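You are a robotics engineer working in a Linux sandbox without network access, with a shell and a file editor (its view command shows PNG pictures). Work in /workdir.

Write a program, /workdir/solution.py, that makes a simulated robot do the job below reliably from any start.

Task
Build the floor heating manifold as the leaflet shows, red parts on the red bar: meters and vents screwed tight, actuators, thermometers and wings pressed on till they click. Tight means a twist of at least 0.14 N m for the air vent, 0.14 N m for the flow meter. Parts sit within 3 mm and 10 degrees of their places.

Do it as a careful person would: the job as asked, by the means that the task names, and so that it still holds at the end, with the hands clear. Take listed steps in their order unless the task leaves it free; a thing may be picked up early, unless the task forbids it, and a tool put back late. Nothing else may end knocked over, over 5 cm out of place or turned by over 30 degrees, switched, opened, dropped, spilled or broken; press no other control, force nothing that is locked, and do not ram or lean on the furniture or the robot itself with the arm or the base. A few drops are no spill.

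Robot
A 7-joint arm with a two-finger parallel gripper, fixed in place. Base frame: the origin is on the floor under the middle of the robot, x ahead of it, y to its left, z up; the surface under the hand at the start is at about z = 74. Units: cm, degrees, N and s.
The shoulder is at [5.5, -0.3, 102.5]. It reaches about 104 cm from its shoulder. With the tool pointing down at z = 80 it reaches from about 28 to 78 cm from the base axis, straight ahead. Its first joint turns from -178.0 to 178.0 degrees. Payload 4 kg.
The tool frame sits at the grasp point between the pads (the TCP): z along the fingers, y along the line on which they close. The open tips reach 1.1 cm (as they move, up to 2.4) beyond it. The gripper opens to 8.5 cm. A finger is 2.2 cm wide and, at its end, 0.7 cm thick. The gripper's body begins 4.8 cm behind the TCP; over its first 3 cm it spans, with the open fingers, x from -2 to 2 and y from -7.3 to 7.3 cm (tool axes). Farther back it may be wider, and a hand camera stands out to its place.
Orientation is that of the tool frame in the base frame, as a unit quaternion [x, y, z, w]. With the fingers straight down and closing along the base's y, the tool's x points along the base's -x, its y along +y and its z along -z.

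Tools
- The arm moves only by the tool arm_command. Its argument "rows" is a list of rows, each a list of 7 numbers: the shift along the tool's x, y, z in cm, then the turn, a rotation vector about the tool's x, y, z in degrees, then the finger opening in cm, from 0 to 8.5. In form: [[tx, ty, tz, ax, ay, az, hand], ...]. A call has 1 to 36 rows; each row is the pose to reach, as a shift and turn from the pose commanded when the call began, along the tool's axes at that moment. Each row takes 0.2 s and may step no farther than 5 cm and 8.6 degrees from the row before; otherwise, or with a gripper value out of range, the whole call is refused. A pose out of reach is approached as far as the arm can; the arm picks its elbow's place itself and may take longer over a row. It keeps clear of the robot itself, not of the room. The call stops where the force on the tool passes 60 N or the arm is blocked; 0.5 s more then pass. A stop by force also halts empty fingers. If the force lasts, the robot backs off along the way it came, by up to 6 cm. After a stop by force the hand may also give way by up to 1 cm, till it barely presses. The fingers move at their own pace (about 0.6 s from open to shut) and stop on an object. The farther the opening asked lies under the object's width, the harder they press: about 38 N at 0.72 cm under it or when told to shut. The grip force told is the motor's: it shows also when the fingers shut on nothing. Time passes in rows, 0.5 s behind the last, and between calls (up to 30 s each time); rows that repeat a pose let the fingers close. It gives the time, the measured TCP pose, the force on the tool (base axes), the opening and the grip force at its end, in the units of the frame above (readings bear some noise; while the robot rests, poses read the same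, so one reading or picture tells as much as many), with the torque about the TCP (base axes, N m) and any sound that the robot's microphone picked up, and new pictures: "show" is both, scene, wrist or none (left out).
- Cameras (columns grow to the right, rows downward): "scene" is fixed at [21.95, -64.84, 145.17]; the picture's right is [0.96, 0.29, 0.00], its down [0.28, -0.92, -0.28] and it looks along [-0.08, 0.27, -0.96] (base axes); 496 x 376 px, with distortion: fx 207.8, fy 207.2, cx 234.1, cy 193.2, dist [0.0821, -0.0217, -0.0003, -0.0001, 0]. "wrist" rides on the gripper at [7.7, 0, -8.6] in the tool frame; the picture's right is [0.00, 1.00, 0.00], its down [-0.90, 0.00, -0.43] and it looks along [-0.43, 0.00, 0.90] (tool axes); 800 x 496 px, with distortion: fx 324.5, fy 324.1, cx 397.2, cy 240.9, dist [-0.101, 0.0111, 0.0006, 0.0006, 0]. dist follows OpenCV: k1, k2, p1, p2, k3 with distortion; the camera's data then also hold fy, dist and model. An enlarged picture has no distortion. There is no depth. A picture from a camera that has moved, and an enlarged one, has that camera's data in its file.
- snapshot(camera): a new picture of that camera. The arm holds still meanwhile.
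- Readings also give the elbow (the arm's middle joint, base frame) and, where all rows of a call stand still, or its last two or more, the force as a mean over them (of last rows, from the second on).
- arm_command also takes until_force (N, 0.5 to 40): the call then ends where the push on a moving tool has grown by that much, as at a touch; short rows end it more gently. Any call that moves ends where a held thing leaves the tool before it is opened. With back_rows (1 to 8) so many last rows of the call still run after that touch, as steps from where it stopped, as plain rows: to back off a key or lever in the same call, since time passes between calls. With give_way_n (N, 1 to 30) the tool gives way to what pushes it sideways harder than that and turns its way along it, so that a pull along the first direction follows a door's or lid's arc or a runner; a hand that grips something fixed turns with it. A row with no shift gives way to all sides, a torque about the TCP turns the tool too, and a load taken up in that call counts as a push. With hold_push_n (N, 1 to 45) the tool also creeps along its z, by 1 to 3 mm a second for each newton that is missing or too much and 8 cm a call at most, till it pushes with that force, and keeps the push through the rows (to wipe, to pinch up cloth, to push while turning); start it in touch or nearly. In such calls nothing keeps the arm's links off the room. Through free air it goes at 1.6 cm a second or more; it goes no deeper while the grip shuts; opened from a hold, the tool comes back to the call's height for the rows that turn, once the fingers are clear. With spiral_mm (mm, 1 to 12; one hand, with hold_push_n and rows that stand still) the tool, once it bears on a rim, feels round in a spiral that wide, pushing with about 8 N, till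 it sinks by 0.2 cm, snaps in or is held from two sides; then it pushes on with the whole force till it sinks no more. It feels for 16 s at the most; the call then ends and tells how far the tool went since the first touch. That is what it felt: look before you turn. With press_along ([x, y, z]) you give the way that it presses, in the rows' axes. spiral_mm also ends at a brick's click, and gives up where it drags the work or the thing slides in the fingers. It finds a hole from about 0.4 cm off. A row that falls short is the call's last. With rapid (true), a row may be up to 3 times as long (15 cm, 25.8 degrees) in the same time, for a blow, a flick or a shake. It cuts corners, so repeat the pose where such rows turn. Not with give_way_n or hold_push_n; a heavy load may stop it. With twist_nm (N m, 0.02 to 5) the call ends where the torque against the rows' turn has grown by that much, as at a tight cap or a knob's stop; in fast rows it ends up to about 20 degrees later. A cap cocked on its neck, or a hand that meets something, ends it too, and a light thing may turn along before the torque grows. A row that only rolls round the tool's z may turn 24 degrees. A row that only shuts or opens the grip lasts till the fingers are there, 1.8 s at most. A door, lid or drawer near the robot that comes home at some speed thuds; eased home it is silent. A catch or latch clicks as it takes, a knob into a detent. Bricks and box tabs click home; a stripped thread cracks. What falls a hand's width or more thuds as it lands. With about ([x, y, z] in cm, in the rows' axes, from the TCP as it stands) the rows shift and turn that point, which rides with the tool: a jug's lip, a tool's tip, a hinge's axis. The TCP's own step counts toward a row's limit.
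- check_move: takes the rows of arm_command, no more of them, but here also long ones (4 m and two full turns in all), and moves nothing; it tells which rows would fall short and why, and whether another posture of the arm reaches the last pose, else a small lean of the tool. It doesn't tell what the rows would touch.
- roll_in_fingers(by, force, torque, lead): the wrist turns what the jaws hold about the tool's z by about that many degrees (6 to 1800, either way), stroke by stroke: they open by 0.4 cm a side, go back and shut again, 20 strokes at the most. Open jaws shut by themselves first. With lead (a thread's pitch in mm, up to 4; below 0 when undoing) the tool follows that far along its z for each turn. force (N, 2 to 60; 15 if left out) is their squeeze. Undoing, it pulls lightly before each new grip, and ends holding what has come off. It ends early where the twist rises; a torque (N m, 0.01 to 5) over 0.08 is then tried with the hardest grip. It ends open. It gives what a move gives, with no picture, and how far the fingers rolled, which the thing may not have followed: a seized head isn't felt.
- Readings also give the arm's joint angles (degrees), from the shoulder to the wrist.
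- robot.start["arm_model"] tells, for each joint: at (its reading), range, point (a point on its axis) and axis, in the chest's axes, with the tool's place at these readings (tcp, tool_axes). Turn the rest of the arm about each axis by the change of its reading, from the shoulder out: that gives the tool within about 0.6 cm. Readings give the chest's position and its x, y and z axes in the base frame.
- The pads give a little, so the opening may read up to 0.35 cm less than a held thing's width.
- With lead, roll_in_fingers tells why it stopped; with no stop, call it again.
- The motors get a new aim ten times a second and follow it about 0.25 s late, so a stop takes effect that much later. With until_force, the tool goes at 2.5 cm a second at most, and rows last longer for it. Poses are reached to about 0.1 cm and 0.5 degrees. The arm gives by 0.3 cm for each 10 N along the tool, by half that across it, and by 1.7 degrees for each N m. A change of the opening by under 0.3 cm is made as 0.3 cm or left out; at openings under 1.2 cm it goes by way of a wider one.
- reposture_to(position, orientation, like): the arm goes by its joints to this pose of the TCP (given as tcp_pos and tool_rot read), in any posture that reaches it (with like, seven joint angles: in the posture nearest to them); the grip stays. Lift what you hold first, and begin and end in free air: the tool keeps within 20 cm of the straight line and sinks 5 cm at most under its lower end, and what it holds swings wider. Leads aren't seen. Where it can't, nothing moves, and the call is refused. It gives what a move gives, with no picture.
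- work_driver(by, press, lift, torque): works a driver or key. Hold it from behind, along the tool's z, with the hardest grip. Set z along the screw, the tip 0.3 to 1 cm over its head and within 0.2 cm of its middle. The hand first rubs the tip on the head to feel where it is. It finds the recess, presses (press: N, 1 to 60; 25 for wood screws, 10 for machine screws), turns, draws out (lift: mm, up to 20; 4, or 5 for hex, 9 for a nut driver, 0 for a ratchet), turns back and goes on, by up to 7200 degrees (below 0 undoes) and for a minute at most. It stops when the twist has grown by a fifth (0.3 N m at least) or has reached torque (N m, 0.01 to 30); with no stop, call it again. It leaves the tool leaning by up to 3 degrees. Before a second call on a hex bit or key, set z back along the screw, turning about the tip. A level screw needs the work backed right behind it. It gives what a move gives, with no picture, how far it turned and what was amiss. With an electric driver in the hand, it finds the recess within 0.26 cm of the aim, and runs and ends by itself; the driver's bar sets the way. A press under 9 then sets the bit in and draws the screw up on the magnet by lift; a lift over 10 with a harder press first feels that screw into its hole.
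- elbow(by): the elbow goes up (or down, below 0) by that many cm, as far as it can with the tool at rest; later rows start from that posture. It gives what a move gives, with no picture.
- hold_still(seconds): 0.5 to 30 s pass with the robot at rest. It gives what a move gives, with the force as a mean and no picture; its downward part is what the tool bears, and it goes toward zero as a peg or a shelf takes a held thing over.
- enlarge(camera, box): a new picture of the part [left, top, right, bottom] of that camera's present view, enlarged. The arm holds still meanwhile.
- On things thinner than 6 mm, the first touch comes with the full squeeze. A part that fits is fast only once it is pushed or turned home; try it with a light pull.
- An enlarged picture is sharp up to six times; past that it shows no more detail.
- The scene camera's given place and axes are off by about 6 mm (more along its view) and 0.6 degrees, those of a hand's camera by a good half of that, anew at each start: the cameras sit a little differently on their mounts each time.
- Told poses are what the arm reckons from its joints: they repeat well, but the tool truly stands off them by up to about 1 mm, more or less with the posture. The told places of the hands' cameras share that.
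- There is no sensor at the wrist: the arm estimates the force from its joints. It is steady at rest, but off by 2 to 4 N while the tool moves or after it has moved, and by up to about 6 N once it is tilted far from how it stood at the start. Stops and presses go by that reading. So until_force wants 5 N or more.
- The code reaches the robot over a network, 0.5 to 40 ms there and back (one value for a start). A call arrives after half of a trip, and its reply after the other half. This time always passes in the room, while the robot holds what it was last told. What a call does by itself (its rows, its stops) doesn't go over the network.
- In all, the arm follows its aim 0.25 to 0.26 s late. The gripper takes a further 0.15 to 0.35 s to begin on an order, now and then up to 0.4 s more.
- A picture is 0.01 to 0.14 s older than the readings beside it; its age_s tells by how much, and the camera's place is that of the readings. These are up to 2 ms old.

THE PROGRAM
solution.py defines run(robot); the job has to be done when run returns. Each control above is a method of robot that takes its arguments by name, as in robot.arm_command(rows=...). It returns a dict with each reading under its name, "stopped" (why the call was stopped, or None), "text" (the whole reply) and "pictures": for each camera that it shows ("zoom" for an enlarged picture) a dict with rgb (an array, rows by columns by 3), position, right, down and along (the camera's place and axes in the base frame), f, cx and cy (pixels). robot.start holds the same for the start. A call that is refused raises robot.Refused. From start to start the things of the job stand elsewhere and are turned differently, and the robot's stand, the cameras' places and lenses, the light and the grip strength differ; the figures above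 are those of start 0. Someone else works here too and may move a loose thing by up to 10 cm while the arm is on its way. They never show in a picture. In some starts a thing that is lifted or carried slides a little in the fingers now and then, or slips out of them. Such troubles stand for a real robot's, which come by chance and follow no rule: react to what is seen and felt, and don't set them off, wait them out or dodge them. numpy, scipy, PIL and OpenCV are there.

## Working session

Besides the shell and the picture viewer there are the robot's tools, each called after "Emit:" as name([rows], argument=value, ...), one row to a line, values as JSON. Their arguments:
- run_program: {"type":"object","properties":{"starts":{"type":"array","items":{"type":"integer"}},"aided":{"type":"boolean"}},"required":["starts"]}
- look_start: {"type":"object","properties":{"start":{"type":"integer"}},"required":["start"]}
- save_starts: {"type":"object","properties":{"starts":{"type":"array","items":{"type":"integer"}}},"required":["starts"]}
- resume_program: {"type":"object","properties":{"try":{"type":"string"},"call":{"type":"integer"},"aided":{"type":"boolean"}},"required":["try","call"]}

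Start 0 reads:
time_s: 0.0
tcp_pos: [26.08, -35.83, 104.44]
tool_rot: [0.001, 1.0, 0.0, 0.001]
ft_force: [0.0, 0.0, 0.0]
ft_torque: [0.0, 0.0, 0.0]
finger_gap: 8.5
grasp_force: 0.1
joint angles: [-60.9, 14.6, 0.1, 89.8, -0.1, 75.6, -119.0]
elbow: [10.7, -9.48, 143.19]
chest position: [-0.01, 0.01, 102.49]
chest axes: [[1.0, 0.0, 0.0], [0.0, 1.0, 0.0], [0.0, 0.0, 1.0]]
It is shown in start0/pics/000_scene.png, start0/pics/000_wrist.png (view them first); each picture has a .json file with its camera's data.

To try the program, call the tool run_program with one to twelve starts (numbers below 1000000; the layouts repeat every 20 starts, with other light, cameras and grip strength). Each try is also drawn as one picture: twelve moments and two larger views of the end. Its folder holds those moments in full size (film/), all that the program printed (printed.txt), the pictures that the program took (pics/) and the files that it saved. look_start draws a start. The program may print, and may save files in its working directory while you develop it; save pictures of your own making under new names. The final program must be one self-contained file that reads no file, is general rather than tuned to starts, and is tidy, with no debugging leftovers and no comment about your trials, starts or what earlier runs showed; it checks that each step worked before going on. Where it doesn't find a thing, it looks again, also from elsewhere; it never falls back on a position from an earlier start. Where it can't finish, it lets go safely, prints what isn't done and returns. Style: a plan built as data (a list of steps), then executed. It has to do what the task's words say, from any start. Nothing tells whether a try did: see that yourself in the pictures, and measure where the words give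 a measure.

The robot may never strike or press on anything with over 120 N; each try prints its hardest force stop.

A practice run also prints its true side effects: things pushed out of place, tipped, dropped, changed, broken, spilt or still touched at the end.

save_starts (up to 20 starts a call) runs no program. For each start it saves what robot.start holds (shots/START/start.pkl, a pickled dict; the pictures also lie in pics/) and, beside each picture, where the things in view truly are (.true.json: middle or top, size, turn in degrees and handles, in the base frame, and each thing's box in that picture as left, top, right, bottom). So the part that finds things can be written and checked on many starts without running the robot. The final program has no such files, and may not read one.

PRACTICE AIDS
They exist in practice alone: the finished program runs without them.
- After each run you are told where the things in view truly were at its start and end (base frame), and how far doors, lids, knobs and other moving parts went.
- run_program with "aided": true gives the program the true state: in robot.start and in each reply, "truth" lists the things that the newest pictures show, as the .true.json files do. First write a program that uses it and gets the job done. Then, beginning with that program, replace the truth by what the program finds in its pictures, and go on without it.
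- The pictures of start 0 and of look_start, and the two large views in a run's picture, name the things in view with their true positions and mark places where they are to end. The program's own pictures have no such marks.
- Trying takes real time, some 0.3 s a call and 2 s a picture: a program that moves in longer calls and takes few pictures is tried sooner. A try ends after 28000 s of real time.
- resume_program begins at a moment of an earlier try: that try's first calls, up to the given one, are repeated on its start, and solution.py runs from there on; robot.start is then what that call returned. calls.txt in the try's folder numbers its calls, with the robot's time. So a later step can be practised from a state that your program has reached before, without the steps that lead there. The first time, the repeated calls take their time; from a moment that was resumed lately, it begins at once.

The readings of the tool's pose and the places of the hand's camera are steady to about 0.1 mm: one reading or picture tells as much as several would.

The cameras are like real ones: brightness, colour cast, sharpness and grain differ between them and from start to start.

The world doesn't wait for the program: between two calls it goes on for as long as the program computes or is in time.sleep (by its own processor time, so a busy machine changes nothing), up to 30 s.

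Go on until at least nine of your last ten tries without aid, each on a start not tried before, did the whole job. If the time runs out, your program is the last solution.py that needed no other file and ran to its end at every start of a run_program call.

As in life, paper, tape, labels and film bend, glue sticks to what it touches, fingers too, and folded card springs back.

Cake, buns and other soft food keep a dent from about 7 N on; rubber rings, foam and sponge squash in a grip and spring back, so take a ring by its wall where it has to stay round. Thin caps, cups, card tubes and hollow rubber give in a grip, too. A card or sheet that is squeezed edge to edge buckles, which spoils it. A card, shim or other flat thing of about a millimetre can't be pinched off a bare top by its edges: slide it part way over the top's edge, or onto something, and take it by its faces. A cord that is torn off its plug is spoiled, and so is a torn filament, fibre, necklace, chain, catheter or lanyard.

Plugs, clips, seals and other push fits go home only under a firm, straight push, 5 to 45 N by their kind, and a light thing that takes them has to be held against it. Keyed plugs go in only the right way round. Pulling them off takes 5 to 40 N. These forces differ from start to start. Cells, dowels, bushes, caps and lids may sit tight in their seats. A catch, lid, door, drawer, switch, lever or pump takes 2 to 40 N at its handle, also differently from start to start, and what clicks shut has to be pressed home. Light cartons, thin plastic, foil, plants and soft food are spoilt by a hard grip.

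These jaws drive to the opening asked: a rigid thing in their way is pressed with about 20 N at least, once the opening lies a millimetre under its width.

```bash
cd /workdir; ls -laR . | head -50; cat start0/pics/*.json; nproc; free -g; python3 -c "import cv2, scipy, numpy; print(cv2.__version__, scipy.__version__, numpy.__version__)"
```

```text
.:
total 16
drwxr-xr-x  4 agent agent 4096 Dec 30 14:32 .
drwxr-xr-x 22 root  root  4096 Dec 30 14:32 ..
drwxr-xr-x  2 agent agent 4096 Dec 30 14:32 pics
drwxr-xr-x  3 agent agent 4096 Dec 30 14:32 start0

./pics:
total 8
drwxr-xr-x 2 agent agent 4096 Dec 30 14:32 .
drwxr-xr-x 4 agent agent 4096 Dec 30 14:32 ..

./start0:
total 12
drwxr-xr-x 3 agent agent 4096 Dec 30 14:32 .
drwxr-xr-x 4 agent agent 4096 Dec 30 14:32 ..
drwxr-xr-x 2 agent agent 4096 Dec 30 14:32 pics

./start0/pics:
total 932
drwxr-xr-x 2 agent agent   4096 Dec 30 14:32 .
drwxr-xr-x 3 agent agent   4096 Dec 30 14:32 ..
-rw-r--r-- 1 agent agent    276 Jan  1  1970 000_scene.json
-rw-r--r-- 1 agent agent 316417 Jan  1  1970 000_scene.png
-rw-r--r-- 1 agent agent    271 Jan  1  1970 000_wrist.json
-rw-r--r-- 1 agent agent 618399 Jan  1  1970 000_wrist.png
{"position": [21.95, -64.84, 145.17], "right": [0.9556, 0.2946, 0.0], "down": [0.2825, -0.9165, -0.2832], "along": [-0.0834, 0.2706, -0.9591], "f": 207.8, "cx": 234.1, "cy": 193.2, "fy": 207.2, "dist": [0.0821, -0.0217, -0.0003, -0.0001, 0], "model": "radial", "age_s": 0.093}{"position": [18.34, -35.92, 113.04], "right": [0.0003, 1.0, 0.0003], "down": [0.9026, -0.0004, 0.4305], "along": [0.4305, 0.0001, -0.9026], "f": 324.5, "cx": 397.2, "cy": 240.9, "fy": 324.1, "dist": [-0.101, 0.0111, 0.0006, 0.0006, 0], "model": "radial", "age_s": 0.044}2
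               total        used        free      shared  buff/cache   available
Mem:               3           0           3           0           0           3
Swap:              0           0           0
4.12.0 1.16.1 2.3.5
```

View /workdir/start0/pics/000_scene.png

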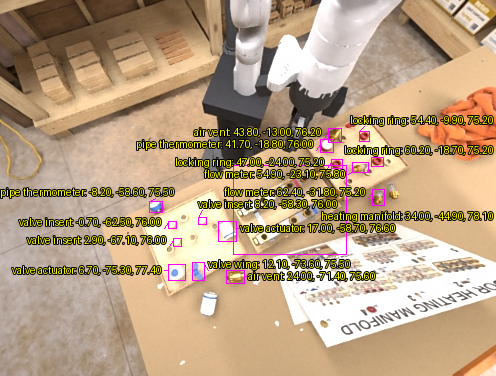

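View /workdir/start0/pics/000_wrist.png

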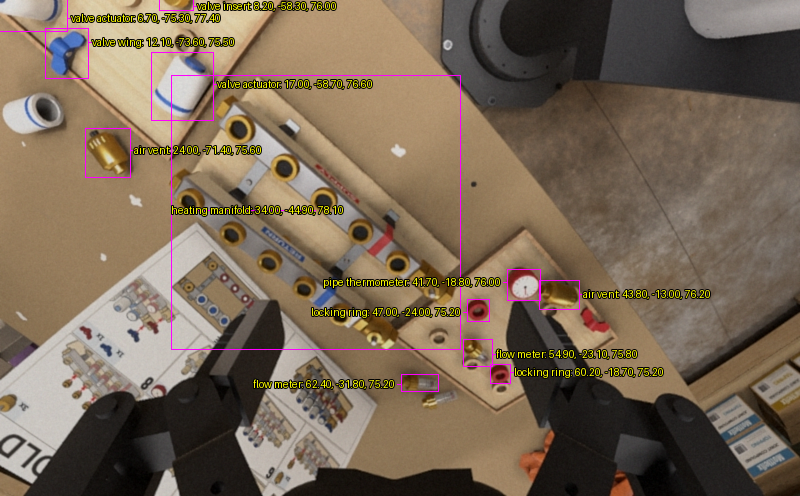

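Emit:
save_starts(starts=[0,1,2,3,4,5,6,7,8,9,10,11,12,13,14,15,16,17,18,19])

```text
shots/0: start.pkl, pics/000_scene.true.json, pics/000_wrist.true.json
shots/1: start.pkl, pics/000_scene.true.json, pics/000_wrist.true.json
shots/2: start.pkl, pics/000_scene.true.json, pics/000_wrist.true.json
shots/3: start.pkl, pics/000_scene.true.json, pics/000_wrist.true.json
shots/4: start.pkl, pics/000_scene.true.json, pics/000_wrist.true.json
shots/5: start.pkl, pics/000_scene.true.json, pics/000_wrist.true.json
shots/6: start.pkl, pics/000_scene.true.json, pics/000_wrist.true.json
shots/7: start.pkl, pics/000_scene.true.json, pics/000_wrist.true.json
shots/8: start.pkl, pics/000_scene.true.json, pics/000_wrist.true.json
shots/9: start.pkl, pics/000_scene.true.json, pics/000_wrist.true.json
shots/10: start.pkl, pics/000_scene.true.json, pics/000_wrist.true.json
shots/11: start.pkl, pics/000_scene.true.json, pics/000_wrist.true.json
shots/12: start.pkl, pics/000_scene.true.json, pics/000_wrist.true.json
shots/13: start.pkl, pics/000_scene.true.json, pics/000_wrist.true.json
shots/14: start.pkl, pics/000_scene.true.json, pics/000_wrist.true.json
shots/15: start.pkl, pics/000_scene.true.json, pics/000_wrist.true.json
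shots/16: start.pkl, pics/000_scene.true.json, pics/000_wrist.true.json
shots/17: start.pkl, pics/000_scene.true.json, pics/000_wrist.true.json
shots/18: start.pkl, pics/000_scene.true.json, pics/000_wrist.true.json
shots/19: start.pkl, pics/000_scene.true.json, pics/000_wrist.true.json
```

```bash
cd /workdir; ls -la shots/0 shots/0/pics; cat shots/0/pics/000_scene.true.json; echo; cat shots/0/pics/000_wrist.true.json; python3 -c "
import pickle
d=pickle.load(open('shots/0/start.pkl','rb'))
for k,v in d.items():
    if k=='pictures':
        for c,p in v.items(): print(c,{a:(b.shape if hasattr(b,'shape') and a=='rgb' else b) for a,b in p.items()})
    else: print(k,repr(v))
"
```

```text
shots/0:
total 1724
drwxr-xr-x  3 agent agent    4096 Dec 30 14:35 .
drwxr-xr-x 22 agent agent    4096 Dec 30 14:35 ..
drwxr-xr-x  2 agent agent    4096 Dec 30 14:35 pics
-rw-r--r--  1 agent agent 1752794 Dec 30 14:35 start.pkl

shots/0/pics:
total 936
drwxr-xr-x 2 agent agent   4096 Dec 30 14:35 .
drwxr-xr-x 3 agent agent   4096 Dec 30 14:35 ..
-rw-r--r-- 1 agent agent    276 Jan  1  1970 000_scene.json
-rw-r--r-- 1 agent agent 303395 Jan  1  1970 000_scene.png
-rw-r--r-- 1 agent agent   2662 Jan  1  1970 000_scene.true.json
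-rw-r--r-- 1 agent agent    271 Jan  1  1970 000_wrist.json
-rw-r--r-- 1 agent agent 625554 Jan  1  1970 000_wrist.png
-rw-r--r-- 1 agent agent   2536 Jan  1  1970 000_wrist.true.json
{"time_s": 0.0, "things": [{"name": "heating manifold", "centre": [34.0, -44.9, 78.1], "size": [33.0, 17.0, 8.2], "yaw": -134.0, "tilt": 0, "foot_top_z": [74.0, 82.2], "box": [233, 165, 346, 254]}, {"name": "locking ring", "centre": [60.2, -18.7, 75.2], "size": [3.0, 2.9, 1.3], "yaw": 127.0, "tilt": 0, "foot_top_z": [74.6, 75.9], "box": [371, 157, 383, 166]}, {"name": "valve insert", "centre": [8.2, -58.3, 76.0], "size": [2.3, 2.3, 2.9], "yaw": 91.0, "tilt": 0, "foot_top_z": [74.6, 77.5], "box": [198, 217, 206, 224]}, {"name": "locking ring", "centre": [54.4, -9.9, 75.2], "size": [3.0, 2.9, 1.3], "yaw": -119.0, "tilt": 0, "foot_top_z": [74.6, 75.9], "box": [359, 131, 369, 141]}, {"name": "valve insert", "centre": [2.9, -67.1, 76.0], "size": [2.3, 2.3, 2.9], "yaw": 16.0, "tilt": 0, "foot_top_z": [74.6, 77.5], "box": [173, 238, 181, 246]}, {"name": "valve insert", "centre": [-0.7, -62.5, 76.0], "size": [2.3, 2.3, 2.9], "yaw": -123.0, "tilt": 0, "foot_top_z": [74.6, 77.5], "box": [168, 221, 176, 228]}, {"name": "locking ring", "centre": [47.0, -24.0, 75.2], "size": [3.0, 2.9, 1.3], "yaw": -135.0, "tilt": 0, "foot_top_z": [74.6, 75.9], "box": [331, 159, 342, 168]}, {"name": "air vent", "centre": [43.8, -13.0, 76.2], "size": [3.2, 3.2, 5.7], "yaw": 163.0, "tilt": 90, "foot_top_z": [74.1, 78.3], "box": [328, 128, 341, 142]}, {"name": "flow meter", "centre": [62.4, -31.8, 75.2], "size": [2.5, 2.5, 6.1], "yaw": -169.0, "tilt": 97, "foot_top_z": [73.3, 77.0], "box": [372, 189, 384, 205]}, {"name": "pipe thermometer", "centre": [41.7, -18.8, 76.0], "size": [4.0, 4.0, 2.8], "yaw": -135.0, "tilt": 0, "foot_top_z":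 [74.6, 77.4], "box": [320, 139, 333, 152]}, {"name": "air vent", "centre": [24.0, -71.4, 75.6], "size": [3.2, 3.2, 5.7], "yaw": 27.0, "tilt": 90, "foot_top_z": [74.0, 77.2], "box": [226, 270, 244, 283]}, {"name": "pipe thermometer", "centre": [-8.2, -58.6, 75.5], "size": [4.0, 4.0, 2.8], "yaw": -64.0, "tilt": 45, "foot_top_z": [72.8, 78.1], "box": [149, 201, 162, 212]}, {"name": "valve actuator", "centre": [6.7, -75.3, 77.4], "size": [4.0, 4.0, 5.6], "yaw": -135.0, "tilt": 0, "foot_top_z": [74.6, 80.2], "box": [168, 264, 185, 280]}, {"name": "valve wing", "centre": [12.1, -73.6, 75.5], "size": [5.4, 1.9, 2.3], "yaw": 136.0, "tilt": 101, "foot_top_z": [73.9, 77.1], "box": [192, 262, 204, 280]}, {"name": "valve actuator", "centre": [17.0, -58.7, 76.6], "size": [4.0, 4.0, 5.6], "yaw": 176.0, "tilt": 90, "foot_top_z": [74.6, 78.6], "box": [218, 221, 236, 241]}, {"name": "flow meter", "centre": [54.9, -23.1, 75.8], "size": [2.5, 2.5, 6.1], "yaw": 29.0, "tilt": 97, "foot_top_z": [74.1, 77.4], "box": [352, 162, 368, 172]}]}
{"time_s": 0.0, "things": [{"name": "heating manifold", "centre": [34.0, -44.9, 78.1], "size": [33.0, 17.0, 8.2], "yaw": -134.0, "tilt": 0, "foot_top_z": [74.0, 82.2], "box": [171, 75, 460, 349]}, {"name": "locking ring", "centre": [60.2, -18.7, 75.2], "size": [3.0, 2.9, 1.3], "yaw": 127.0, "tilt": 0, "foot_top_z": [74.6, 75.9], "box": [490, 364, 510, 383]}, {"name": "valve insert", "centre": [8.2, -58.3, 76.0], "size": [2.3, 2.3, 2.9], "yaw": 91.0, "tilt": 0, "foot_top_z": [74.6, 77.5], "box": [159, -23, 193, 10]}, {"name": "locking ring", "centre": [54.4, -9.9, 75.2], "size": [3.0, 2.9, 1.3], "yaw": -119.0, "tilt": 0, "foot_top_z": [74.6, 75.9]}, {"name": "valve insert", "centre": [2.9, -67.1, 76.0], "size": [2.3, 2.3, 2.9], "yaw": 16.0, "tilt": 0, "foot_top_z":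 [74.6, 77.5]}, {"name": "valve insert", "centre": [-0.7, -62.5, 76.0], "size": [2.3, 2.3, 2.9], "yaw": -123.0, "tilt": 0, "foot_top_z": [74.6, 77.5]}, {"name": "locking ring", "centre": [47.0, -24.0, 75.2], "size": [3.0, 2.9, 1.3], "yaw": -135.0, "tilt": 0, "foot_top_z": [74.6, 75.9], "box": [467, 299, 489, 321]}, {"name": "air vent", "centre": [43.8, -13.0, 76.2], "size": [3.2, 3.2, 5.7], "yaw": 163.0, "tilt": 90, "foot_top_z": [74.1, 78.3], "box": [539, 280, 579, 309]}, {"name": "flow meter", "centre": [62.4, -31.8, 75.2], "size": [2.5, 2.5, 6.1], "yaw": -169.0, "tilt": 97, "foot_top_z": [73.3, 77.0], "box": [401, 374, 438, 391]}, {"name": "pipe thermometer", "centre": [41.7, -18.8, 76.0], "size": [4.0, 4.0, 2.8], "yaw": -135.0, "tilt": 0, "foot_top_z": [74.6, 77.4], "box": [507, 269, 540, 300]}, {"name": "air vent", "centre": [24.0, -71.4, 75.6], "size": [3.2, 3.2, 5.7], "yaw": 27.0, "tilt": 90, "foot_top_z": [74.0, 77.2], "box": [85, 128, 130, 177]}, {"name": "pipe thermometer", "centre": [-8.2, -58.6, 75.5], "size": [4.0, 4.0, 2.8], "yaw": -64.0, "tilt": 45, "foot_top_z": [72.8, 78.1]}, {"name": "valve actuator", "centre": [6.7, -75.3, 77.4], "size": [4.0, 4.0, 5.6], "yaw": -135.0, "tilt": 0, "foot_top_z": [74.6, 80.2], "box": [-13, -23, 67, 31]}, {"name": "valve wing", "centre": [12.1, -73.6, 75.5], "size": [5.4, 1.9, 2.3], "yaw": 136.0, "tilt": 101, "foot_top_z": [73.9, 77.1], "box": [45, 28, 88, 78]}, {"name": "valve actuator", "centre": [17.0, -58.7, 76.6], "size": [4.0, 4.0, 5.6], "yaw": 176.0, "tilt": 90, "foot_top_z": [74.6, 78.6], "box": [151, 52, 213, 120]}, {"name": "flow meter", "centre": [54.9, -23.1, 75.8], "size": [2.5, 2.5, 6.1], "yaw": 29.0, "tilt": 97, "foot_top_z": [74.1, 77.4], "box": [463, 339, 492, 366]}]}stopped None
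text 'time_s: 0.0\ntcp_pos: [26.08, -35.83, 104.44]\ntool_rot: [0.001, 1.0, 0.0, 0.001]\nft_force: [0.0, 0.0, 0.0]\nft_torque: [0.0, 0.0, 0.0]\nfinger_gap: 8.5\ngrasp_force: 0.1\njoint angles: [-60.9, 14.6, 0.1, 89.8, -0.1, 75.6, -119.0]\nelbow: [10.7, -9.48, 143.19]\nchest position: [-0.01, 0.01, 102.49]\nchest axes: [[1.0, 0.0, 0.0], [0.0, 1.0, 0.0], [0.0, 0.0, 1.0]]'
time_s 0.0
tcp_pos [26.08, -35.83, 104.44]
tool_rot [0.001, 1.0, 0.0, 0.001]
ft_force [0.0, 0.0, 0.0]
ft_torque [0.0, 0.0, 0.0]
finger_gap 8.5
grasp_force 0.1
joint angles [-60.9, 14.6, 0.1, 89.8, -0.1, 75.6, -119.0]
elbow [10.7, -9.48, 143.19]
chest position [-0.01, 0.01, 102.49]
chest axes [[1.0, 0.0, 0.0], [0.0, 1.0, 0.0], [0.0, 0.0, 1.0]]
scene {'position': array([ 21.95, -64.84, 145.17]), 'right': array([0.9556, 0.2946, 0.    ]), 'down': array([ 0.2825, -0.9165, -0.2832]), 'along': array([-0.0834,  0.2706, -0.9591]), 'f': 207.8, 'cx': 234.1, 'cy': 193.2, 'fy': 207.2, 'dist': array([ 0.0821, -0.0217, -0.0003, -0.0001,  0.    ]), 'model': 'radial', 'age_s': 0.093, 'rgb': (376, 496, 3)}
wrist {'position': array([ 18.34, -35.92, 113.04]), 'right': array([3.e-04, 1.e+00, 3.e-04]), 'down': array([ 9.026e-01, -4.000e-04,  4.305e-01]), 'along': array([ 4.305e-01,  1.000e-04, -9.026e-01]), 'f': 324.5, 'cx': 397.2, 'cy': 240.9, 'fy': 324.1, 'dist': array([-0.101 ,  0.0111,  0.0006,  0.0006,  0.    ]), 'model': 'radial', 'age_s': 0.044, 'rgb': (496, 800, 3)}
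arm_model {'at': [-60.92, 14.63, 0.1, 89.75, -0.12, 75.58, -119.04], 'range': [[-175.0, 175.0], [-126.0, 126.0], [-175.0, 175.0], [2.0, 145.0], [-175.0, 175.0], [-117.0, 117.0], [-175.0, 175.0]], 'point': [[6.0, 0.0, -12.84], [5.53, -0.26, 0.0], [7.56, -5.21, 20.36], [10.7, -9.55, 40.71], [21.03, -26.9, 35.54], [26.02, -35.87, 32.9], [26.07, -35.86, 16.16]], 'axis': [[0.0, 0.0, 1.0], [0.874, 0.486, 0.0], [-0.1227, 0.2207, -0.9676], [0.8748, 0.4846, -0.0004], [-0.4693, 0.8474, 0.2483], [0.875, 0.4841, 0.0016], [-0.0017, -0.0002, 1.0]], 'slides': [False, False, False, False, False, False, False], 'tcp': [26.09, -35.86, 1.95], 'tool_axes': [[-1.0, 0.0015, -0.0017], [0.0015, 1.0, 0.0002], [0.0017, 0.0002, -1.0]]}
```

```bash
cd /workdir; python3 -c "
import json,pickle
for s in range(20):
    d=pickle.load(open(f'shots/{s}/start.pkl','rb'))
    print('==',s,d['tcp_pos'],d['tool_rot'],d['joint angles'],d['chest position'], d['pictures']['scene']['position'],d['pictures']['scene']['rgb'].shape,d['pictures']['scene']['f'],d['pictures']['wrist']['position'],d['pictures']['wrist']['along'],d['pictures']['wrist']['rgb'].shape,d['pictures']['wrist']['f'])
    t=json.load(open(f'shots/{s}/pics/000_scene.true.json'))['things']
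    for x in sorted(t,key=lambda x:x['name']): print('  ',x['name'],x['centre'],x['size'],x['yaw'],x['tilt'],x['foot_top_z'])
" | head -200
```

```text
== 0 [26.08, -35.83, 104.44] [0.001, 1.0, 0.0, 0.001] [-60.9, 14.6, 0.1, 89.8, -0.1, 75.6, -119.0] [-0.01, 0.01, 102.49] [ 21.95 -64.84 145.17] (376, 496, 3) 207.8 [ 18.34 -35.92 113.04] [ 4.305e-01  1.000e-04 -9.026e-01] (496, 800, 3) 324.5
   air vent [43.8, -13.0, 76.2] [3.2, 3.2, 5.7] 163.0 90 [74.1, 78.3]
   air vent [24.0, -71.4, 75.6] [3.2, 3.2, 5.7] 27.0 90 [74.0, 77.2]
   flow meter [62.4, -31.8, 75.2] [2.5, 2.5, 6.1] -169.0 97 [73.3, 77.0]
   flow meter [54.9, -23.1, 75.8] [2.5, 2.5, 6.1] 29.0 97 [74.1, 77.4]
   heating manifold [34.0, -44.9, 78.1] [33.0, 17.0, 8.2] -134.0 0 [74.0, 82.2]
   locking ring [60.2, -18.7, 75.2] [3.0, 2.9, 1.3] 127.0 0 [74.6, 75.9]
   locking ring [54.4, -9.9, 75.2] [3.0, 2.9, 1.3] -119.0 0 [74.6, 75.9]
   locking ring [47.0, -24.0, 75.2] [3.0, 2.9, 1.3] -135.0 0 [74.6, 75.9]
   pipe thermometer [41.7, -18.8, 76.0] [4.0, 4.0, 2.8] -135.0 0 [74.6, 77.4]
   pipe thermometer [-8.2, -58.6, 75.5] [4.0, 4.0, 2.8] -64.0 45 [72.8, 78.1]
   valve actuator [6.7, -75.3, 77.4] [4.0, 4.0, 5.6] -135.0 0 [74.6, 80.2]
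   valve actuator [17.0, -58.7, 76.6] [4.0, 4.0, 5.6] 176.0 90 [74.6, 78.6]
   valve insert [8.2, -58.3, 76.0] [2.3, 2.3, 2.9] 91.0 0 [74.6, 77.5]
   valve insert [2.9, -67.1, 76.0] [2.3, 2.3, 2.9] 16.0 0 [74.6, 77.5]
   valve insert [-0.7, -62.5, 76.0] [2.3, 2.3, 2.9] -123.0 0 [74.6, 77.5]
   valve wing [12.1, -73.6, 75.5] [5.4, 1.9, 2.3] 136.0 101 [73.9, 77.1]
== 1 [44.47, 31.25, 106.53] [0.001, 1.0, 0.001, 0.0] [33.1, 26.2, -9.9, 69.4, 4.3, 84.7, 137.5] [0.01, 0.01, 102.47] [ 22.15  49.64 129.34] (376, 496, 3) 233.0 [ 36.83  31.29 115.13] [ 0.4289  0.0013 -0.9033] (496, 800, 3) 324.5
   air vent [44.2, 24.3, 76.2] [3.2, 3.2, 5.7] -160.0 90 [74.4, 78.0]
   air vent [38.4, -33.5, 76.2] [3.2, 3.2, 5.7] 81.0 90 [74.6, 77.8]
   flow meter [54.7, 40.5, 75.8] [2.5, 2.5, 6.1] 3.0 97 [74.1, 77.4]
   flow meter [64.0, 30.3, 75.6] [2.5, 2.5, 6.1] 43.0 80 [73.8, 77.4]
   heating manifold [52.8, -5.3, 78.1] [33.0, 17.0, 8.2] -5.0 0 [74.0, 82.2]
   locking ring [67.2, 39.1, 74.6] [3.0, 2.9, 1.3] -168.0 0 [74.0, 75.3]
   locking ring [49.6, 30.0, 75.2] [3.0, 2.9, 1.3] -94.0 0 [74.6, 75.9]
   locking ring [49.1, 22.0, 75.2] [3.0, 2.9, 1.3] -94.0 0 [74.6, 75.9]
   pipe thermometer [56.3, 31.6, 76.0] [4.0, 4.0, 2.8] 74.0 2 [74.5, 77.5]
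   pipe thermometer [39.6, -26.2, 76.0] [4.0, 4.0, 2.8] 116.0 2 [74.5, 77.5]
   valve actuator [55.9, -44.3, 77.4] [4.0, 4.0, 5.6] -93.0 0 [74.6, 80.2]
   valve actuator [56.8, -28.3, 77.4] [4.0, 4.0, 5.6] -93.0 0 [74.6, 80.2]
   valve insert [49.4, -24.8, 76.0] [2.3, 2.3, 2.9] -55.0 0 [74.6, 77.5]
   valve insert [41.9, -40.7, 76.0] [2.3, 2.3, 2.9] -19.0 0 [74.6, 77.5]
   valve insert [49.0, -33.3, 76.1] [2.3, 2.3, 2.9] 151.0 2 [74.6, 77.6]
   valve wing [64.4, -40.3, 74.9] [5.4, 1.9, 2.3] -76.0 101 [73.3, 76.5]
== 2 [5.96, -42.11, 104.27] [0.0, 1.0, 0.0, 0.0] [-89.7, 16.0, 0.8, 88.2, -0.2, 75.8, -89.5] [0.01, 0.0, 102.48] [ 21.96 -64.86 145.21] (376, 496, 3) 251.9 [ -1.66 -42.12 112.89] [ 0.43    0.0017 -0.9028] (496, 800, 3) 324.5
   air vent [69.0, -19.9, 76.2] [3.2, 3.2, 5.7] -154.0 90 [74.5, 77.9]
   air vent [3.2, -66.1, 76.2] [3.2, 3.2, 5.7] 32.0 90 [74.0, 78.4]
   flow meter [58.8, -12.2, 75.7] [2.5, 2.5, 6.1] 101.0 97 [73.9, 77.6]
   flow meter [70.0, -32.4, 75.2] [2.5, 2.5, 6.1] 120.0 97 [73.1, 77.2]
   heating manifold [38.3, -45.5, 78.1] [33.0, 17.0, 8.2] 139.0 0 [74.0, 82.2]
   locking ring [57.3, -19.5, 75.2] [3.0, 2.9, 1.3] -25.0 0 [74.6, 75.9]
   locking ring [63.4, -39.8, 74.6] [3.0, 2.9, 1.3] 125.0 0 [74.0, 75.3]
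   locking ring [61.7, -23.1, 75.2] [3.0, 2.9, 1.3] -120.0 0 [74.6, 75.9]
   pipe thermometer [53.3, -27.4, 76.0] [4.0, 4.0, 2.8] 42.0 0 [74.6, 77.4]
   pipe thermometer [10.9, -51.4, 76.0] [4.0, 4.0, 2.8] 92.0 0 [74.6, 77.4]
   valve actuator [9.2, -78.5, 77.4] [4.0, 4.0, 5.6] -136.0 0 [74.6, 80.2]
   valve actuator [20.9, -66.4, 76.6] [4.0, 4.0, 5.6] 20.0 90 [74.0, 79.2]
   valve insert [-0.1, -71.8, 76.0] [2.3, 2.3, 2.9] 55.0 0 [74.6, 77.5]
   valve insert [4.0, -73.1, 76.1] [2.3, 2.3, 2.9] -136.0 0 [74.6, 77.5]
   valve insert [5.1, -59.2, 76.0] [2.3, 2.3, 2.9] 108.0 0 [74.6, 77.5]
   valve wing [28.2, -73.9, 74.9] [5.4, 1.9, 2.3] 178.0 101 [73.3, 76.5]
== 3 [46.06, -28.85, 101.54] [0.0, 1.0, 0.0, 0.0] [-21.1, 27.4, 24.0, 78.0, -11.1, 76.9, -134.8] [-0.0, -0.01, 102.48] [ 22.3   64.76 145.09] (376, 496, 3) 186.8 [ 38.33 -28.87 110.14] [ 4.303e-01 -3.000e-04 -9.027e-01] (496, 800, 3) 324.5
   air vent [70.3, 48.4, 75.8] [3.2, 3.2, 5.7] -16.0 96 [73.9, 77.6]
   air vent [72.8, -18.5, 75.6] [3.2, 3.2, 5.7] 68.0 90 [74.0, 77.2]
   flow meter [57.9, 36.4, 75.7] [2.5, 2.5, 6.1] -37.0 97 [73.9, 77.6]
   flow meter [60.5, 42.2, 75.7] [2.5, 2.5, 6.1] 33.0 97 [73.9, 77.6]
   heating manifold [57.6, 6.6, 78.1] [33.0, 17.0, 8.2] -90.0 0 [74.0, 82.2]
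   locking ring [50.4, 45.4, 75.2] [3.0, 2.9, 1.3] 90.0 0 [74.6, 75.9]
   locking ring [70.9, 31.4, 74.6] [3.0, 2.9, 1.3] -142.0 0 [74.0, 75.3]
   locking ring [55.5, 31.5, 75.2] [3.0, 2.9, 1.3] -90.0 0 [74.6, 75.9]
   pipe thermometer [48.0, 31.5, 76.0] [4.0, 4.0, 2.8] -90.0 0 [74.6, 77.4]
   pipe thermometer [51.0, -14.4, 76.0] [4.0, 4.0, 2.8] -86.0 0 [74.6, 77.4]
   valve actuator [62.5, -36.0, 76.6] [4.0, 4.0, 5.6] -66.0 90 [74.2, 78.9]
   valve actuator [63.0, -17.5, 77.4] [4.0, 4.0, 5.6] -90.0 0 [74.6, 80.2]
   valve insert [58.1, -17.2, 76.0] [2.3, 2.3, 2.9] 91.0 0 [74.6, 77.5]
   valve insert [55.5, -33.5, 76.1] [2.3, 2.3, 2.9] -90.0 0 [74.6, 77.5]
   valve insert [52.4, -24.8, 76.0] [2.3, 2.3, 2.9] 135.0 0 [74.6, 77.5]
   valve wing [49.9, -30.8, 75.5] [5.4, 1.9, 2.3] -69.0 101 [73.9, 77.1]
== 4 [49.87, -18.55, 103.37] [0.0, 1.0, -0.001, 0.001] [2.7, 26.6, 41.2, 79.8, -17.4, 79.9, -141.5] [-0.0, -0.0, 102.48] [ 22.11 -49.95 144.96] (376, 496, 3) 173.5 [ 42.25 -18.47 111.88] [ 4.345e-01 -7.000e-04 -9.007e-01] (496, 800, 3) 324.5
   air vent [62.5, -30.2, 76.2] [3.2, 3.2, 5.7] 159.0 90 [74.4, 78.0]
   air vent [8.8, -59.0, 77.5] [3.2, 3.2, 5.7] -135.0 0 [74.6, 80.3]
   flow meter [55.4, -22.9, 75.7] [2.5, 2.5, 6.1] -64.0 97 [74.1, 77.4]
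   flow meter [77.7, -25.6, 75.2] [2.5, 2.5, 6.1] 18.0 97 [73.3, 77.0]
   heating manifold [39.2, -41.5, 78.1] [33.0, 17.0, 8.2] 167.0 0 [74.0, 82.2]
   locking ring [66.4, -20.7, 75.2] [3.0, 2.9, 1.3] -159.0 0 [74.6, 75.9]
   locking ring [59.8, -26.4, 75.2] [3.0, 2.9, 1.3] 129.0 0 [74.6, 75.9]
   locking ring [71.5, -31.3, 74.6] [3.0, 2.9, 1.3] 149.0 0 [74.0, 75.3]
   pipe thermometer [51.5, -11.9, 76.0] [4.0, 4.0, 2.8] -74.0 0 [74.6, 77.4]
   pipe thermometer [-5.6, -63.0, 75.5] [4.0, 4.0, 2.8] -144.0 45 [72.8, 78.1]
   valve actuator [9.6, -74.6, 76.6] [4.0, 4.0, 5.6] 28.0 90 [74.6, 78.6]
   valve actuator [24.1, -60.3, 76.6] [4.0, 4.0, 5.6] 29.0 90 [74.6, 78.6]
   valve insert [2.3, -60.7, 76.0] [2.3, 2.3, 2.9] -55.0 0 [74.6, 77.5]
   valve insert [9.3, -65.2, 76.0] [2.3, 2.3, 2.9] -71.0 0 [74.6, 77.5]
   valve insert [18.8, -65.8, 76.0] [2.3, 2.3, 2.9] -86.0 0 [74.6, 77.5]
   valve wing [31.5, -71.7, 74.9] [5.4, 1.9, 2.3] 45.0 101 [73.3, 76.5]
== 5 [28.81, -35.91, 105.9] [0.001, 1.0, -0.001, 0.001] [-57.9, 16.1, -0.3, 85.1, 0.0, 78.8, -122.4] [-0.0, 0.01, 102.48] [ 22.27  64.66 145.13] (376, 496, 3) 188.0 [ 21.11 -35.83 114.52] [ 4.310e-01 -5.000e-04 -9.024e-01] (496, 800, 3) 324.5
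   air vent [42.2, 30.2, 76.2] [3.2, 3.2, 5.7] -78.0 90 [74.6, 77.8]
   air vent [39.4, -40.2, 77.4] [3.2, 3.2, 5.7] -142.0 0 [74.6, 80.3]
   flow meter [64.9, 34.6, 75.6] [2.5, 2.5, 6.1] -3.0 79 [73.8, 77.5]
   flow meter [58.0, 24.5, 77.7] [2.5, 2.5, 6.1] -90.0 0 [74.6, 80.7]
   heating manifold [53.2, -7.3, 78.1] [33.0, 17.0, 8.2] -88.0 0 [74.0, 82.2]
   locking ring [54.9, 30.9, 75.2] [3.0, 2.9, 1.3] -92.0 0 [74.6, 75.9]
   locking ring [45.9, 18.8, 75.2] [3.0, 2.9, 1.3] 96.0 0 [74.6, 75.9]
   locking ring [50.6, 29.6, 75.2] [3.0, 2.9, 1.3] -93.0 0 [74.6, 75.9]
   pipe thermometer [39.6, 21.6, 76.0] [4.0, 4.0, 2.8] 14.0 0 [74.6, 77.4]
   pipe thermometer [51.1, -51.4, 76.0] [4.0, 4.0, 2.8] 64.0 0 [74.6, 77.4]
   valve actuator [44.7, -50.3, 76.6] [4.0, 4.0, 5.6] 77.0 90 [74.6, 78.6]
   valve actuator [58.0, -32.5, 77.4] [4.0, 4.0, 5.6] -90.0 0 [74.6, 80.2]
   valve insert [48.4, -31.9, 76.1] [2.3, 2.3, 2.9] 54.0 2 [74.6, 77.6]
   valve insert [50.3, -45.3, 76.0] [2.3, 2.3, 2.9] 99.0 0 [74.6, 77.5]
   valve insert [57.9, -46.9, 76.0] [2.3, 2.3, 2.9] -18.0 0 [74.6, 77.5]
   valve wing [67.4, -44.7, 74.9] [5.4, 1.9, 2.3] 114.0 101 [73.3, 76.5]
== 6 [17.77, 42.4, 103.05] [0.0, 1.0, 0.001, 0.0] [74.8, 18.9, 0.7, 86.3, -0.2, 74.7, 105.9] [-0.01, -0.0, 102.49] [ 39.8  -49.66 145.29] (376, 496, 3) 213.0 [ 10.24  42.38 111.35] [ 0.4307  0.0013 -0.9024] (496, 800, 3) 324.5
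   air vent [7.7, 50.1, 76.2] [3.2, 3.2, 5.7] 163.0 90 [73.9, 78.4]
   air vent [72.0, 23.5, 75.6] [3.2, 3.2, 5.7] -83.0 90 [74.0, 77.2]
   flow meter [10.0, 73.2, 75.7] [2.5, 2.5, 6.1] -25.0 97 [74.0, 77.5]
   flow meter [22.9, 73.6, 75.2] [2.5, 2.5, 6.1] 24.0 97 [73.5, 76.8]
   heating manifold [34.9, 38.5, 78.1] [33.0, 17.0, 8.2] -47.0 0 [74.0, 82.2]
   locking ring [14.7, 51.9, 75.2] [3.0, 2.9, 1.3] 120.0 0 [74.6, 75.9]
   locking ring [0.9, 56.6, 75.2] [3.0, 2.9, 1.3] -68.0 0 [74.6, 75.9]
   locking ring [10.3, 57.7, 75.2] [3.0, 2.9, 1.3] 56.0 0 [74.6, 75.9]
   pipe thermometer [-4.2, 61.7, 76.0] [4.0, 4.0, 2.8] -29.0 0 [74.6, 77.4]
   pipe thermometer [47.5, 16.9, 76.0] [4.0, 4.0, 2.8] 6.0 1 [74.6, 77.4]
   valve actuator [68.2, 13.8, 77.4] [4.0, 4.0, 5.6] -45.0 0 [74.6, 80.2]
   valve actuator [56.9, 25.1, 77.4] [4.0, 4.0, 5.6] -45.0 0 [74.6, 80.2]
   valve insert [50.8, 24.0, 76.0] [2.3, 2.3, 2.9] 115.0 0 [74.6, 77.5]
   valve insert [64.2, 30.9, 75.4] [2.3, 2.3, 2.9] 125.0 0 [74.0, 76.9]
   valve insert [54.6, 18.5, 76.0] [2.3, 2.3, 2.9] 115.0 0 [74.6, 77.5]
   valve wing [60.4, 4.5, 75.5] [5.4, 1.9, 2.3] 157.0 101 [73.9, 77.1]
== 7 [40.17, -27.71, 109.31] [0.0, 1.0, 0.0, 0.0] [-23.0, 17.8, 23.4, 77.5, -7.0, 86.1, -134.2] [0.01, 0.01, 102.48] [ 22.15 -64.89 144.97] (376, 496, 3) 181.8 [ 32.42 -27.74 117.94] [ 4.292e-01  7.000e-04 -9.032e-01] (496, 800, 3) 324.5
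   air vent [50.6, -8.7, 77.5] [3.2, 3.2, 5.7] -137.0 0 [74.6, 80.3]
   air vent [3.9, -55.4, 77.5] [3.2, 3.2, 5.7] -131.0 0 [74.6, 80.3]
   flow meter [65.5, -27.5, 75.2] [2.5, 2.5, 6.1] 139.0 97 [73.2, 77.1]
   flow meter [68.8, -15.5, 75.7] [2.5, 2.5, 6.1] 173.0 97 [73.9, 77.6]
   heating manifold [37.3, -38.1, 78.1] [33.0, 17.0, 8.2] 145.0 0 [74.0, 82.2]
   locking ring [62.3, -5.6, 75.2] [3.0, 2.9, 1.3] 5.0 0 [74.6, 75.9]
   locking ring [73.1, -20.4, 74.6] [3.0, 2.9, 1.3] -45.0 0 [74.0, 75.3]
   locking ring [49.9, -19.7, 75.2] [3.0, 2.9, 1.3] -137.0 0 [74.6, 75.9]
   pipe thermometer [52.3, -14.3, 76.0] [4.0, 4.0, 2.8] 34.0 0 [74.6, 77.4]
   pipe thermometer [9.9, -45.3, 76.0] [4.0, 4.0, 2.8] -48.0 0 [74.6, 77.4]
   valve actuator [8.3, -69.9, 76.6] [4.0, 4.0, 5.6] 107.0 90 [74.6, 78.6]
   valve actuator [18.8, -59.1, 76.6] [4.0, 4.0, 5.6] 34.0 90 [74.6, 78.6]
   valve insert [27.3, -56.4, 75.6] [2.3, 2.3, 2.9] -31.0 12 [73.8, 77.3]
   valve insert [26.7, -66.5, 75.4] [2.3, 2.3, 2.9] 100.0 0 [74.0, 76.9]
   valve insert [6.4, -62.3, 76.0] [2.3, 2.3, 2.9] 72.0 0 [74.6, 77.5]
   valve wing [-1.4, -61.4, 75.7] [5.4, 1.9, 2.3] -131.0 0 [74.6, 76.9]
== 8 [39.23, -23.97, 111.06] [0.0, 1.0, 0.0, 0.0] [-15.6, 13.5, 27.2, 80.3, -6.1, 87.7, -137.6] [-0.0, 0.0, 102.49] [ 39.97 -64.57 129.33] (376, 496, 3) 210.5 [ 31.53 -24.04 119.66] [ 4.309e-01 -1.000e-04 -9.025e-01] (496, 800, 3) 324.5
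   air vent [52.9, 28.7, 76.2] [3.2, 3.2, 5.7] 96.0 90 [74.6, 77.8]
   air vent [70.9, -28.4, 76.2] [3.2, 3.2, 5.7] 89.0 90 [74.6, 77.8]
   flow meter [63.7, 40.2, 75.7] [2.5, 2.5, 6.1] 33.0 97 [74.1, 77.4]
   flow meter [63.2, 30.6, 75.7] [2.5, 2.5, 6.1] -30.0 97 [73.9, 77.6]
   heating manifold [64.6, -2.9, 78.1] [33.0, 17.0, 8.2] -94.0 0 [74.0, 82.2]
   locking ring [76.0, 30.4, 74.6] [3.0, 2.9, 1.3] -29.0 0 [74.0, 75.3]
   locking ring [57.8, 36.2, 75.2] [3.0, 2.9, 1.3] -109.0 0 [74.6, 75.9]
   locking ring [58.8, 23.4, 75.2] [3.0, 2.9, 1.3] -90.0 0 [74.6, 75.9]
   pipe thermometer [75.5, 24.1, 75.4] [4.0, 4.0, 2.8] -110.0 0 [74.0, 76.8]
   pipe thermometer [49.6, -27.4, 76.0] [4.0, 4.0, 2.8] 51.0 0 [74.6, 77.4]
   valve actuator [68.0, -43.5, 77.4] [4.0, 4.0, 5.6] -90.0 0 [74.6, 80.2]
   valve actuator [65.1, -28.0, 76.6] [4.0, 4.0, 5.6] -1.0 90 [74.6, 78.6]
   valve insert [60.5, -27.5, 76.1] [2.3, 2.3, 2.9] -90.0 0 [74.6, 77.5]
   valve insert [56.4, -40.2, 76.0] [2.3, 2.3, 2.9] 93.0 0 [74.6, 77.5]
   valve insert [65.2, -38.4, 76.0] [2.3, 2.3, 2.9] 56.0 0 [74.6, 77.5]
   valve wing [53.0, -43.5, 75.7] [5.4, 1.9, 2.3] -90.0 0 [74.6, 76.9]
== 9 [25.31, -38.36, 109.13] [0.0, 1.0, 0.0, 0.001] [-50.2, 16.1, 18.5, 79.7, -5.1, 85.1, -111.5] [0.0, -0.01, 102.48] [ 40.06 -64.7  145.02] (376, 496, 3) 240.4 [ 17.56 -38.39 117.75] [ 4.312e-01 -5.000e-04 -9.022e-01] (496, 800, 3) 324.5
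   air vent [52.7, 22.2, 76.2] [3.2, 3.2, 5.7] -95.0 90 [73.9, 78.5]
   air vent [55.2, -48.8, 76.2] [3.2, 3.2, 5.7] 80.0 90 [74.6, 77.8]
   flow meter [52.9, 15.5, 75.8] [2.5, 2.5, 6.1] -113.0 97 [73.6, 77.9]
   flow meter [65.6, 20.8, 75.9] [2.5, 2.5, 6.1] -158.0 88 [74.5, 77.3]
   heating manifold [54.6, -13.5, 78.1] [33.0, 17.0, 8.2] -91.0 0 [74.0, 82.2]
   locking ring [59.1, 14.3, 75.2] [3.0, 2.9, 1.3] -170.0 0 [74.6, 75.9]
   locking ring [60.3, 26.0, 75.2] [3.0, 2.9, 1.3] 62.0 0 [74.6, 75.9]
   locking ring [71.7, 12.8, 74.6] [3.0, 2.9, 1.3] 123.0 0 [74.0, 75.3]
   pipe thermometer [43.2, 13.7, 76.0] [4.0, 4.0, 2.8] 24.0 0 [74.6, 77.4]
   pipe thermometer [49.3, -34.7, 76.0] [4.0, 4.0, 2.8] 53.0 0 [74.6, 77.4]
   valve actuator [64.8, -54.9, 76.6] [4.0, 4.0, 5.6] 74.0 90 [73.8, 79.4]
   valve actuator [63.0, -37.5, 77.4] [4.0, 4.0, 5.6] -90.0 0 [74.6, 80.2]
   valve insert [44.6, -56.1, 76.0] [2.3, 2.3, 2.9] -179.0 0 [74.6, 77.5]
   valve insert [59.7, -42.2, 76.0] [2.3, 2.3, 2.9] -173.0 0 [74.6, 77.5]
   valve insert [71.9, -39.4, 75.4] [2.3, 2.3, 2.9] -102.0 0 [74.0, 76.9]
   valve wing [45.1, -43.2, 75.5] [5.4, 1.9, 2.3] 33.0 101 [73.9, 77.1]
== 10 [49.92, -7.38, 102.67] [0.0, 1.0, 0.0, 0.0] [23.6, 24.2, 49.9, 87.1, -18.7, 77.4, -152.2] [-0.0, -0.0, 102.46] [ 22.18 -49.68 129.07] (376, 496, 3) 188.4 [ 42.26  -7.34 111.31] [ 4.308e-01 -2.000e-04 -9.024e-01] (496, 800, 3) 324.5
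   air vent [48.0, 24.5, 77.5] [3.2, 3.2, 5.7] -90.0 0 [74.6, 80.3]
   air vent [46.4, -40.1, 77.5] [3.2, 3.2, 5.7] -91.0 0 [74.6, 80.3]
   flow meter [60.4, 31.8, 75.7] [2.5, 2.5, 6.1] -85.0 97 [74.1, 77.4]
   flow meter [50.2, 17.2, 75.7] [2.5, 2.5, 6.1] 116.0 97 [74.1, 77.4]
   heating manifold [56.2, -4.3, 78.1] [33.0, 17.0, 8.2] 171.0 0 [74.0, 82.2]
   locking ring [55.3, 34.8, 75.2] [3.0, 2.9, 1.3] -18.0 0 [74.6, 75.9]
   locking ring [58.7, 21.2, 75.2] [3.0, 2.9, 1.3] 111.0 0 [74.6, 75.9]
   locking ring [45.2, 19.0, 75.2] [3.0, 2.9, 1.3] 32.0 0 [74.6, 75.9]
   pipe thermometer [71.2, 36.4, 75.4] [4.0, 4.0, 2.8] -96.0 0 [74.0, 76.8]
   pipe thermometer [46.7, -28.3, 76.0] [4.0, 4.0, 2.8] -106.0 0 [74.6, 77.4]
   valve actuator [57.6, -51.1, 76.6] [4.0, 4.0, 5.6] 171.0 90 [74.6, 78.6]
   valve actuator [61.5, -32.3, 77.4] [4.0, 4.0, 5.6] -91.0 0 [74.6, 80.2]
   valve insert [54.0, -32.2, 76.1] [2.3, 2.3, 2.9] -91.0 0 [74.6, 77.5]
   valve insert [61.0, -40.8, 76.0] [2.3, 2.3, 2.9] -78.0 0 [74.6, 77.5]
   valve insert [51.0, -42.1, 76.0] [2.3, 2.3, 2.9] -34.0 0 [74.6, 77.5]
   valve wing [46.3, -48.1, 75.7] [5.4, 1.9, 2.3] -91.0 0 [74.6, 76.9]
== 11 [48.18, -25.07, 105.67] [0.0, 1.0, 0.0, 0.0] [-9.0, 27.4, 36.9, 73.0, -16.1, 84.8, -135.8] [0.02, 0.01, 102.47] [ 40.01  64.62 145.32] (376, 496, 3) 200.0 [ 40.56 -25.06 114.29] [ 4.295e-01  4.000e-04 -9.030e-01] (496, 800, 3) 324.5
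   air vent [67.7, 45.8, 75.6] [3.2, 3.2, 5.7] -22.0 90 [74.0, 77.2]
   air vent [67.1, -13.6, 75.6] [3.2, 3.2, 5.7] -44.0 90 [74.0, 77.2]
   flow meter [47.7, 54.0, 75.8] [2.5, 2.5, 6.1] -67.0 97 [73.6, 77.9]
   flow meter [48.1, 42.7, 75.7] [2.5, 2.5, 6.1] 101.0 97 [73.9, 77.6]
   heating manifold [54.6, 12.1, 78.1] [33.0, 17.0, 8.2] -85.0 0 [74.0, 82.2]
   locking ring [66.9, 52.6, 74.6] [3.0, 2.9, 1.3] 38.0 0 [74.0, 75.3]
   locking ring [50.3, 51.2, 75.2] [3.0, 2.9, 1.3] -152.0 0 [74.6, 75.9]
   locking ring [50.5, 36.5, 75.2] [3.0, 2.9, 1.3] -90.0 0 [74.6, 75.9]
   pipe thermometer [57.1, 50.5, 76.0] [4.0, 4.0, 2.8] -95.0 2 [74.5, 77.5]
   pipe thermometer [43.7, -9.9, 76.0] [4.0, 4.0, 2.8] -47.0 0 [74.6, 77.4]
   valve actuator [57.5, -29.1, 77.4] [4.0, 4.0, 5.6] -90.0 0 [74.6, 80.2]
   valve actuator [57.6, -13.1, 77.4] [4.0, 4.0, 5.6] -90.0 0 [74.6, 80.2]Exception ignored on flushing sys.stdout:
BrokenPipeError: [Errno 32] Broken pipe
```

```bash
cd /workdir; mkdir -p v; python3 -c "
import cv2,numpy as np
for k in range(5):
    ims=[cv2.imread(f'shots/{s}/pics/000_wrist.png') for s in range(4*k,4*k+4)]
    ims=[cv2.resize(i,(800,496)) for i in ims]
    cv2.imwrite(f'v/w{k}.png',np.vstack([np.hstack(ims[:2]),np.hstack(ims[2:])]))
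for k in range(2):
    ims=[cv2.resize(cv2.imread(f'shots/{s}/pics/000_scene.png'),(496,376)) for s in range(10*k,10*k+10)]
    ims+= [ims[0]*0]*2
    cv2.imwrite(f'v/s{k}.png',np.vstack([np.hstack(ims[i*4:i*4+4]) for i in range(3)]))
"
```

```text
(no output)
```

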